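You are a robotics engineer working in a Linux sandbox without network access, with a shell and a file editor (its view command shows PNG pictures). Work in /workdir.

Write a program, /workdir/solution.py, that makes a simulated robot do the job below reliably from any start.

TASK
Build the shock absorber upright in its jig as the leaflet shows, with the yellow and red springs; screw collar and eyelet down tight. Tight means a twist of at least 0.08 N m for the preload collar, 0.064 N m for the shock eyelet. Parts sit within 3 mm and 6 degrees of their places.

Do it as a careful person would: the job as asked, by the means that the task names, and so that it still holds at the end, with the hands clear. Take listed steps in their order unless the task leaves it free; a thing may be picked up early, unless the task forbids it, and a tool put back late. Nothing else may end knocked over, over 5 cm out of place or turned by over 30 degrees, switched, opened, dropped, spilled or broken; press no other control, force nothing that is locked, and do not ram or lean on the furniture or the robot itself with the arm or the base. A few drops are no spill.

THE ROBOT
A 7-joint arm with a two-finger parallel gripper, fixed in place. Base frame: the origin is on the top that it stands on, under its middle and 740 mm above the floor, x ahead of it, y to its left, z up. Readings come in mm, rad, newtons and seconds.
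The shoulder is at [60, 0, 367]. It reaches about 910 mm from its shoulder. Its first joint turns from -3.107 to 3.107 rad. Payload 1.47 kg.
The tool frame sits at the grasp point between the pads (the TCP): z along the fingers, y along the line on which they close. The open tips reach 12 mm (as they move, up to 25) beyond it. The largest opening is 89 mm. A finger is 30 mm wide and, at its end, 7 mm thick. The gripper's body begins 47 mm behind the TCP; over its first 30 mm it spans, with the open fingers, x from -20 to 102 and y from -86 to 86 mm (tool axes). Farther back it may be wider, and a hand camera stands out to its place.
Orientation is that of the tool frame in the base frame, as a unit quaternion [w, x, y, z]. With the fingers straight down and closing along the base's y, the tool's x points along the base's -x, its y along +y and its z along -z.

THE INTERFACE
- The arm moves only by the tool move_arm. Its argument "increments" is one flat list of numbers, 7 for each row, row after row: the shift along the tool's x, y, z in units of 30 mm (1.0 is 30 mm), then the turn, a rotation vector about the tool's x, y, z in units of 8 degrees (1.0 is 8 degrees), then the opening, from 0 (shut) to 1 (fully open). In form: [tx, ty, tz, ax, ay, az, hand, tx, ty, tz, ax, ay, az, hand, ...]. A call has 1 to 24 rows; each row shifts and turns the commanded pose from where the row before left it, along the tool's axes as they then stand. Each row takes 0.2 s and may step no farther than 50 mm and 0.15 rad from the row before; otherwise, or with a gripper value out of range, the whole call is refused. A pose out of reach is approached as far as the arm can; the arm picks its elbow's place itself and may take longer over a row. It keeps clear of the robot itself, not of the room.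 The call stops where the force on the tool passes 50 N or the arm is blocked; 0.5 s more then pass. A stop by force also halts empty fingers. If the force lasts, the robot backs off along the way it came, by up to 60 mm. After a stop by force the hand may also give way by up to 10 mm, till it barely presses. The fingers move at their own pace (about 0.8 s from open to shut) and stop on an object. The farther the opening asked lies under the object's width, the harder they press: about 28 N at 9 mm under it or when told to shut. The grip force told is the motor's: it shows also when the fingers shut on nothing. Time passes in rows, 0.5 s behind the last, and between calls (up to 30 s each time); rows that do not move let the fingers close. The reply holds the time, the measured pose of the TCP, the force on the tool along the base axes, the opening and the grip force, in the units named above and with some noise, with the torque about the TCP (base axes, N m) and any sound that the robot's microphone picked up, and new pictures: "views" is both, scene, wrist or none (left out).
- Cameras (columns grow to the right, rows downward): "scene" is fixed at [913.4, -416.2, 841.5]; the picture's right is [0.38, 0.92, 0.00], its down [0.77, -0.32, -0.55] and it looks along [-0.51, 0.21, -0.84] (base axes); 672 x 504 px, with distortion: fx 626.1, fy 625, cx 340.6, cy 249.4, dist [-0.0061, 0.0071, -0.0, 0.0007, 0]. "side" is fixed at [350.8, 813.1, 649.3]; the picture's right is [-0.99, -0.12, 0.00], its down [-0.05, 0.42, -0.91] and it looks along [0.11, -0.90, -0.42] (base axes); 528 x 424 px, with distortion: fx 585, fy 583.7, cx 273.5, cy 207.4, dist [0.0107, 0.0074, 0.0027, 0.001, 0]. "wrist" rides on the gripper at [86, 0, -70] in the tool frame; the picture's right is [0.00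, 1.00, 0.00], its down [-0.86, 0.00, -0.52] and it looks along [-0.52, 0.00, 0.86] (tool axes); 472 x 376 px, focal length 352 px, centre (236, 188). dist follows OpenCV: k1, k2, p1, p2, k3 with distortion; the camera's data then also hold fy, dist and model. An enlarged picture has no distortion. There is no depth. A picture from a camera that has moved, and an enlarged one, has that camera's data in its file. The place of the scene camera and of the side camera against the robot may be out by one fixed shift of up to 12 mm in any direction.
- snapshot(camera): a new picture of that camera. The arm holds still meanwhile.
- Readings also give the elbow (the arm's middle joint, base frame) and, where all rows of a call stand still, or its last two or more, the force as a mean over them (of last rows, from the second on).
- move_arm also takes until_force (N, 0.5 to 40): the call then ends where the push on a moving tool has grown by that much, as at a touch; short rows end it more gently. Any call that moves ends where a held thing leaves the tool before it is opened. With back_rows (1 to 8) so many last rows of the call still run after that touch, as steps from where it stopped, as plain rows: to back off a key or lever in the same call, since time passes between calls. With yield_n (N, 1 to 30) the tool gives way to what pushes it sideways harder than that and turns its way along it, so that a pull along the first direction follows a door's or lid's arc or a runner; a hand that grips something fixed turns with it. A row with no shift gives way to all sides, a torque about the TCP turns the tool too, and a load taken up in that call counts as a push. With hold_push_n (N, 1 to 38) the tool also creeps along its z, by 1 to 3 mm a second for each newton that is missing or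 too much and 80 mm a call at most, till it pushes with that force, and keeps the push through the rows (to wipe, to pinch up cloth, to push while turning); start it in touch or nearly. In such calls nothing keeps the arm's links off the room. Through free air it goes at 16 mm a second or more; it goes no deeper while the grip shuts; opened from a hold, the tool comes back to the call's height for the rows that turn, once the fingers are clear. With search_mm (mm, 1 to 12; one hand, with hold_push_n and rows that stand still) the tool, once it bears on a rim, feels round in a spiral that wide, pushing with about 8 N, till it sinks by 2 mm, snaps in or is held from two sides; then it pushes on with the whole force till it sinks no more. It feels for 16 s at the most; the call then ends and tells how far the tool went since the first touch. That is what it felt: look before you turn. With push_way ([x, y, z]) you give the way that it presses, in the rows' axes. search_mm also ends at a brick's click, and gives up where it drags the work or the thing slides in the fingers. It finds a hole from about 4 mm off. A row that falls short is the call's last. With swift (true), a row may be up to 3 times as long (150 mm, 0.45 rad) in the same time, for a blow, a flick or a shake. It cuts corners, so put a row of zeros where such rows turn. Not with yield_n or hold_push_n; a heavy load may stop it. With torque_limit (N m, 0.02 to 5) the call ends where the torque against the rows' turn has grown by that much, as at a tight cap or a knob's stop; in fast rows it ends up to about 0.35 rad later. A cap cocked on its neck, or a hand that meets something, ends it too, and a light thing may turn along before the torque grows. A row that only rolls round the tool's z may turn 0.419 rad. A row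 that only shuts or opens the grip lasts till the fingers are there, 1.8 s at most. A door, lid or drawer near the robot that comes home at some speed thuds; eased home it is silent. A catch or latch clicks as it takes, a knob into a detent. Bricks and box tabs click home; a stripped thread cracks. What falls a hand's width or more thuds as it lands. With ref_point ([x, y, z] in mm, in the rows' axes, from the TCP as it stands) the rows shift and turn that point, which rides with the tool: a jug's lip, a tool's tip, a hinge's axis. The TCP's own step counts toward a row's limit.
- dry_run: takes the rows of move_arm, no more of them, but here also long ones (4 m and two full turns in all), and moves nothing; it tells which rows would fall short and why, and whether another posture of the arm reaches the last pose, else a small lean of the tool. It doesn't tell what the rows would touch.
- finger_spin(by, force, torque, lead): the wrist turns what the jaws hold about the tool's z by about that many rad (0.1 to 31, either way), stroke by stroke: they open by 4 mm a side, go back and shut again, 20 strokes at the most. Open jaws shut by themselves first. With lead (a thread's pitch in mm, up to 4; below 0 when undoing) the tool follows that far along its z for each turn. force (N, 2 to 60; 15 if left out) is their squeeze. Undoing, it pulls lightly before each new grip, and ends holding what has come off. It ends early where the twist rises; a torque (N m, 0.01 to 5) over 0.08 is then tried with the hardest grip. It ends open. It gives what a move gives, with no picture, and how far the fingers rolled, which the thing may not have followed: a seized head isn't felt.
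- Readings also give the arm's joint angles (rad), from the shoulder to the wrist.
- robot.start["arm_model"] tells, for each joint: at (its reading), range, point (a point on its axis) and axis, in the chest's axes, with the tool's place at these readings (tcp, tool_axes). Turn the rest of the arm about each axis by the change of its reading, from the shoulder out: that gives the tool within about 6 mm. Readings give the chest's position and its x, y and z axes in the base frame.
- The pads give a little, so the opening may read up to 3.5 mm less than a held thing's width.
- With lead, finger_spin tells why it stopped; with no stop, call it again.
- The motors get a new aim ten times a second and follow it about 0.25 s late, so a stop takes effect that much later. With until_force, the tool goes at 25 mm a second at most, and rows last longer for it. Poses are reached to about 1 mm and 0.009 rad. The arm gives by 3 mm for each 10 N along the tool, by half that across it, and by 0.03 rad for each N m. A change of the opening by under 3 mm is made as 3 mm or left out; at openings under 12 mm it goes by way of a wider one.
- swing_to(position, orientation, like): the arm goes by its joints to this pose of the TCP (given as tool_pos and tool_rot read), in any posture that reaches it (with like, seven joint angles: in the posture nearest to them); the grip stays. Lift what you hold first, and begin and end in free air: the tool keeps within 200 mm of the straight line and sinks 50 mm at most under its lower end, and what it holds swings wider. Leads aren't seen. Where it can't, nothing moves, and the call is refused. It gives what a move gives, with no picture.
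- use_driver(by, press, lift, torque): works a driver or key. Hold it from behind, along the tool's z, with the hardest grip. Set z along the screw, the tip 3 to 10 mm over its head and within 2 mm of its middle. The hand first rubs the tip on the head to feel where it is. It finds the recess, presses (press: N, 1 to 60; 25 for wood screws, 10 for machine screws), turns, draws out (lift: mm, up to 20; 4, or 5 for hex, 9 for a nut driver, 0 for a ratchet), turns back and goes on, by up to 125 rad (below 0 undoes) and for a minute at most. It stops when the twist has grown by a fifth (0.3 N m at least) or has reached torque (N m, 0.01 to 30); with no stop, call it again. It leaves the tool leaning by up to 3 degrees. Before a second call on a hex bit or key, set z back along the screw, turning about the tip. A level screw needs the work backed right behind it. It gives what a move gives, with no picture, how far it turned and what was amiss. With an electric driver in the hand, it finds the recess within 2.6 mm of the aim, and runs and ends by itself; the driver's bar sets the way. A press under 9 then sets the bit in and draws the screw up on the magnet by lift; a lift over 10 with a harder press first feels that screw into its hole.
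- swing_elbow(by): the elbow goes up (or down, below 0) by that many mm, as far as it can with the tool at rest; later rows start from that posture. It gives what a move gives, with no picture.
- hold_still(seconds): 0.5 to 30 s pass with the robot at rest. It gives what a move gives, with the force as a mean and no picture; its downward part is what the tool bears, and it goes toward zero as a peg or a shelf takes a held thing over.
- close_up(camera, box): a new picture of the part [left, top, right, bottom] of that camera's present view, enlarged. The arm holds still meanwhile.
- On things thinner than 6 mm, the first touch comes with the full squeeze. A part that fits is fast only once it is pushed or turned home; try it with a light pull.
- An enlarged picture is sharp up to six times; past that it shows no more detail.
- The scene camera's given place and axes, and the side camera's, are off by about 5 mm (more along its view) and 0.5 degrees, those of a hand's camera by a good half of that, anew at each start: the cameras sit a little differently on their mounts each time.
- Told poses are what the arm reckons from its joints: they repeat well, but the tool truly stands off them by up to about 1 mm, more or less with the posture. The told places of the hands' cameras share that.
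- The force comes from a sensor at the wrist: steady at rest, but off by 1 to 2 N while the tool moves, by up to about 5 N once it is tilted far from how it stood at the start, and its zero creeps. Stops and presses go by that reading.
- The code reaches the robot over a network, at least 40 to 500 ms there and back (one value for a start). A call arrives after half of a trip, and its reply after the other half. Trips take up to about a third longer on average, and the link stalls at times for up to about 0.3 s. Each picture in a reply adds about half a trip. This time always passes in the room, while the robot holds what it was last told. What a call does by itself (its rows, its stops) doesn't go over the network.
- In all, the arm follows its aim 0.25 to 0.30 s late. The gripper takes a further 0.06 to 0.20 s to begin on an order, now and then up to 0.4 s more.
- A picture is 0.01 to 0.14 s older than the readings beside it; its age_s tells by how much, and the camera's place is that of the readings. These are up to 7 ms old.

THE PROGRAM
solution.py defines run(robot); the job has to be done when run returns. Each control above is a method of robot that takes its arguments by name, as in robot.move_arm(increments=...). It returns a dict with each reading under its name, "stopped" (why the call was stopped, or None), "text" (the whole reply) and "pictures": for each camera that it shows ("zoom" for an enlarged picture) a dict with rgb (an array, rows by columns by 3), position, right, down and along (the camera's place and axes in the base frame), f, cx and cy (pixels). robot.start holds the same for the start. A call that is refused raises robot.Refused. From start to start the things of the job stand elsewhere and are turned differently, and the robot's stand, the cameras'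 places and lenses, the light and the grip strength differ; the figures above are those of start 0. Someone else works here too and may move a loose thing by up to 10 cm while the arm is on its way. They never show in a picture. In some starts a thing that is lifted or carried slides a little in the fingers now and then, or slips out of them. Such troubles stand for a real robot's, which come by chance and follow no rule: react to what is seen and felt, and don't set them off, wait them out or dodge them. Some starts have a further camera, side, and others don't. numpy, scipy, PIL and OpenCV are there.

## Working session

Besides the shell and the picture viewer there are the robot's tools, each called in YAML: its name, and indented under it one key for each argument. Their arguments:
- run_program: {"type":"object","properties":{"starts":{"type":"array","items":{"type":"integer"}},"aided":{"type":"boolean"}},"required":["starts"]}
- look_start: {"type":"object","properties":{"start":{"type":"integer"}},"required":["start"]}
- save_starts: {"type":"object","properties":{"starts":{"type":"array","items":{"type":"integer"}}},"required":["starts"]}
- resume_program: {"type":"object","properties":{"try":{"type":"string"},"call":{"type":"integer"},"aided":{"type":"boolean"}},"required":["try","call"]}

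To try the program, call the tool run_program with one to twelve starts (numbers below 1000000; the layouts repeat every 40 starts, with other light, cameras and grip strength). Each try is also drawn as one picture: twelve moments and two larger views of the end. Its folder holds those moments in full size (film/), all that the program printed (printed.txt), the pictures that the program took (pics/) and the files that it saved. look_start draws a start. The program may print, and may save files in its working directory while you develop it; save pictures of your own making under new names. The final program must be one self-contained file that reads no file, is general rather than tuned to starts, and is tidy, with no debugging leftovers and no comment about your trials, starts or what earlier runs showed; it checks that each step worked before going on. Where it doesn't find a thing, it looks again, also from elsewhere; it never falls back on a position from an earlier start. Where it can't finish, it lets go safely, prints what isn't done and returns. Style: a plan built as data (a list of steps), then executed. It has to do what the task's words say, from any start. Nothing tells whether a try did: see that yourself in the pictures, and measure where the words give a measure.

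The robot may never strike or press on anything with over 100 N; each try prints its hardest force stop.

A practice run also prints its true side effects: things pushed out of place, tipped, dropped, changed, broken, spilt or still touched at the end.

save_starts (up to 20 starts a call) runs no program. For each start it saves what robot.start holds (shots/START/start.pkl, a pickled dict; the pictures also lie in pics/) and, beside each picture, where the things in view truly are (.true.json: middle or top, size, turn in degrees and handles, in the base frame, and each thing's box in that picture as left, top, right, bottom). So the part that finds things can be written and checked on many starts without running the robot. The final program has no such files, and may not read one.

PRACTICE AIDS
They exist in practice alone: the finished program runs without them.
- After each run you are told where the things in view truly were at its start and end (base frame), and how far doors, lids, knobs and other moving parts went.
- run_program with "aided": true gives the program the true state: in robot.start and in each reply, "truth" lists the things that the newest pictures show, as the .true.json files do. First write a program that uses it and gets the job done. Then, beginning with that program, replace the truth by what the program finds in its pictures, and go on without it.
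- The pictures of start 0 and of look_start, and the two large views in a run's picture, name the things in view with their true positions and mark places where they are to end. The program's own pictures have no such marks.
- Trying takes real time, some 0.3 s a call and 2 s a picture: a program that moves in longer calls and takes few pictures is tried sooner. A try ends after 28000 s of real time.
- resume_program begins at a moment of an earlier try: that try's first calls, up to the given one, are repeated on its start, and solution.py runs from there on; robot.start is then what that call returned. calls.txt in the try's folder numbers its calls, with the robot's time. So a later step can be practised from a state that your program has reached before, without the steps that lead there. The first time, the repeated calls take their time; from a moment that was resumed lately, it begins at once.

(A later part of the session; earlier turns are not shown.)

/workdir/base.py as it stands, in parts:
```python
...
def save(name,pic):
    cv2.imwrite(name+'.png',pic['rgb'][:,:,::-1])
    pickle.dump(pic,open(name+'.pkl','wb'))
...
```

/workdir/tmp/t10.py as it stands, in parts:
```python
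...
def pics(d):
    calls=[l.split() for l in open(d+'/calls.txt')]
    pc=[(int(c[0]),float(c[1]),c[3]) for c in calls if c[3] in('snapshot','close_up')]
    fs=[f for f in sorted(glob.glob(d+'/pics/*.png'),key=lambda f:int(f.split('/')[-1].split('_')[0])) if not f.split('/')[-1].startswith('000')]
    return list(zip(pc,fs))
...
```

View /workdir/tmp/ends052.png

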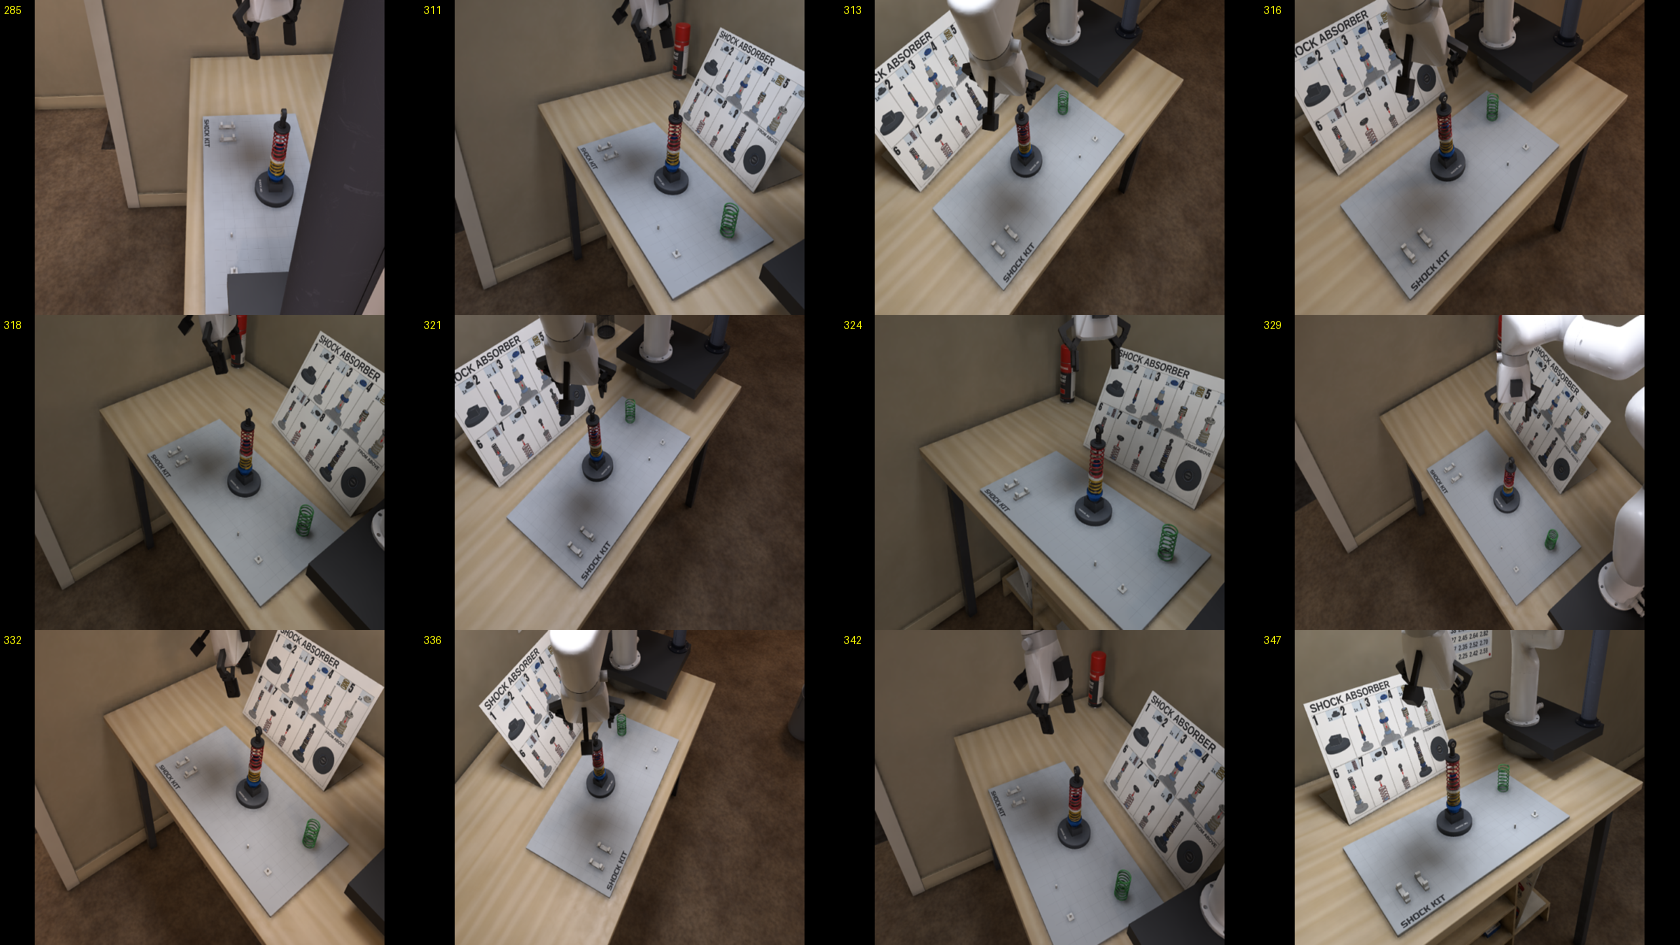

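```bash
cd /workdir; cat > tmp/m53.py <<'E'
import sys; sys.path.insert(0,'.'); sys.path.insert(0,'tmp')
from t10 import pics
from PIL import Image, ImageDraw
R={313:(29,32,548,554,565,568),332:(39,42,468,474,494,497),342:(30,33,455,461,472,475)}
M=Image.new('RGB',(6*320,3*256))
for r,(s,cs) in enumerate(R.items()):
    P={c[0]:f for c,f in pics(f'runs/052_start{s}')}
    for i,c in enumerate(cs):
        im=Image.open(P[c]).convert('RGB').resize((320,256)); ImageDraw.Draw(im).text((4,4),f'{s} call {c}',fill='yellow'); M.paste(im,(i*320,r*256))
M.save('tmp/grips052.png')
E
python3 tmp/m53.py
```

```text
(no output)
```

View /workdir/tmp/grips052.png

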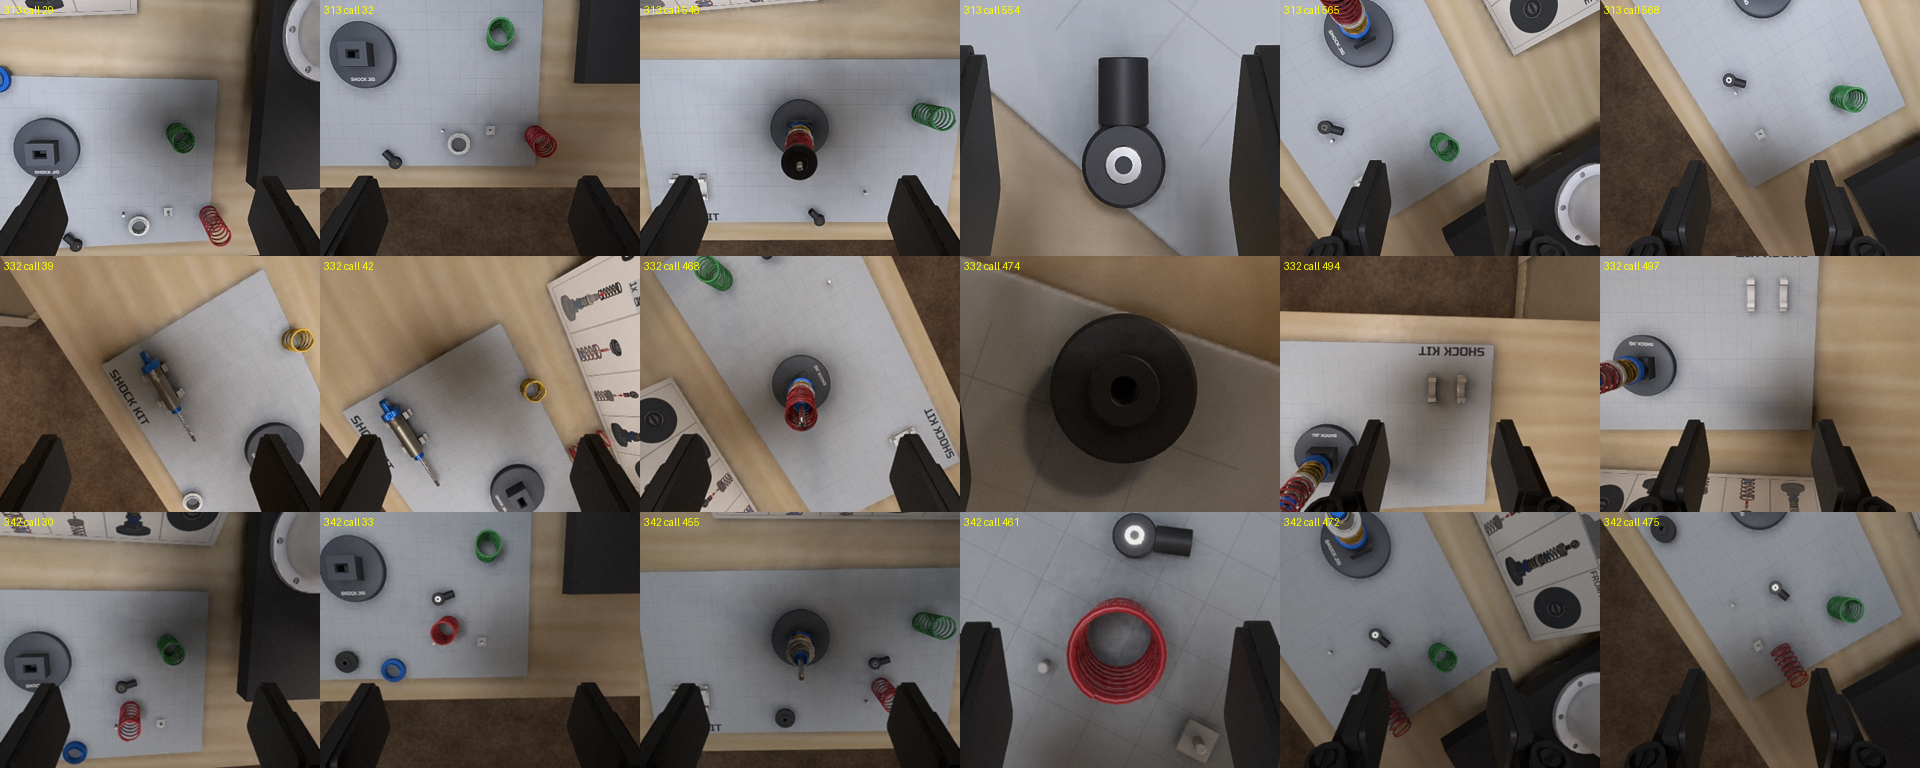

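```bash
cd /workdir; cmp solution.py runs/052_start347/solution.py && echo "identical to the version that ran"; grep -nEi "truth|debug|trial|start [0-9]|earlier run|TODO|open\(|imwrite|pickle" solution.py; grep -n "^import\|^from\|^def run" solution.py; tail -75 solution.py
```

```text
identical to the version that ran
7:import contextlib
8:import copy
9:import functools
10:import itertools
11:import operator
12:from dataclasses import dataclass, replace
14:import cv2
15:import numpy as np
16:from scipy import ndimage
17:from scipy.spatial import cKDTree
18:from scipy.spatial.transform import Rotation
2020:def run(robot):
            self.set_down()
        self.arm.rise_to(330)

    def recover(self, trouble):
        """After a mishap: frees the hand, unless only the stack has moved, and looks at everything afresh."""
        self.arm.go(*[self.arm.aim] * 3)
        if self.arm.load and isinstance(trouble, NoWay) and self.grip.cost > 1.5:
            self.planner.unfit_grips.add(self.grip)
        if self.arm.load and not isinstance(trouble, Moved):
            self.stand_clear()
        if not self.arm.load:
            self.arm.set_opening(max(self.arm.opening, 50))
        self.arm.rise_to(260)
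        if self.scout.calibrated:
            self.scout.survey()

    def still_holds(self, step):
        """Whether what a step achieved is still so."""
        if step.action == "scout.measure_jig":
            return "eyelet" in self.world.stack
        names = {"assemble": self.world.stack, "tighten": self.world.tight}.get(step.action)
        return names is None or step.arguments[0] in names


# ---------------------------------------------------------------- the plan

@dataclass(frozen=True)
class Step:
    text: str
    action: str
    arguments: tuple = ()


PLAN = [
    Step("find the kit's board", "scout.find_bench"),
    Step("check the wrist camera against the jig", "scout.calibrate_camera"),
    Step("find the parts", "scout.survey"),
    Step("stand the body in the jig", "assemble", ("body",)),
    Step("put the preload collar on", "assemble", ("collar",)),
    Step("screw the preload collar down tight", "tighten", ("collar", 0.08)),
    Step("put the yellow spring on", "assemble", ("yellow spring",)),
    Step("put the spring coupler on", "assemble", ("coupler",)),
    Step("put the red spring on", "assemble", ("red spring",)),
    Step("put the spring cup on", "assemble", ("cup",)),
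    Step("see how the jig is turned", "scout.measure_jig"),
    Step("put the eyelet on", "assemble", ("eyelet",)),
    Step("screw the eyelet down tight", "tighten", ("eyelet", 0.064)),
    Step("take the hand away", "stand_clear"),
]
# So many mishaps in a row, with no step gained, end the work.
PATIENCE = 10


def run(robot):
    worker, done, mishap = Worker(robot), set(), None
    furthest = in_a_row = 0
    while in_a_row < PATIENCE:
        try:
            if mishap:
                worker.recover(mishap)
                done = {step for step in done if worker.still_holds(step)}
            for step in PLAN:
                if step not in done:
                    operator.attrgetter(step.action)(worker)(*step.arguments)
                    done.add(step)
            print("The shock absorber is built.")
            return
        except Exception as trouble:
            print(f"Trouble: {trouble}.")
            mishap = trouble
        in_a_row = 1 if len(done) > furthest else in_a_row + 1
        furthest = max(furthest, len(done))
        worker.stand_clear()
    print("Not done: " + "; ".join(step.text for step in PLAN if step not in done) + ".")
```

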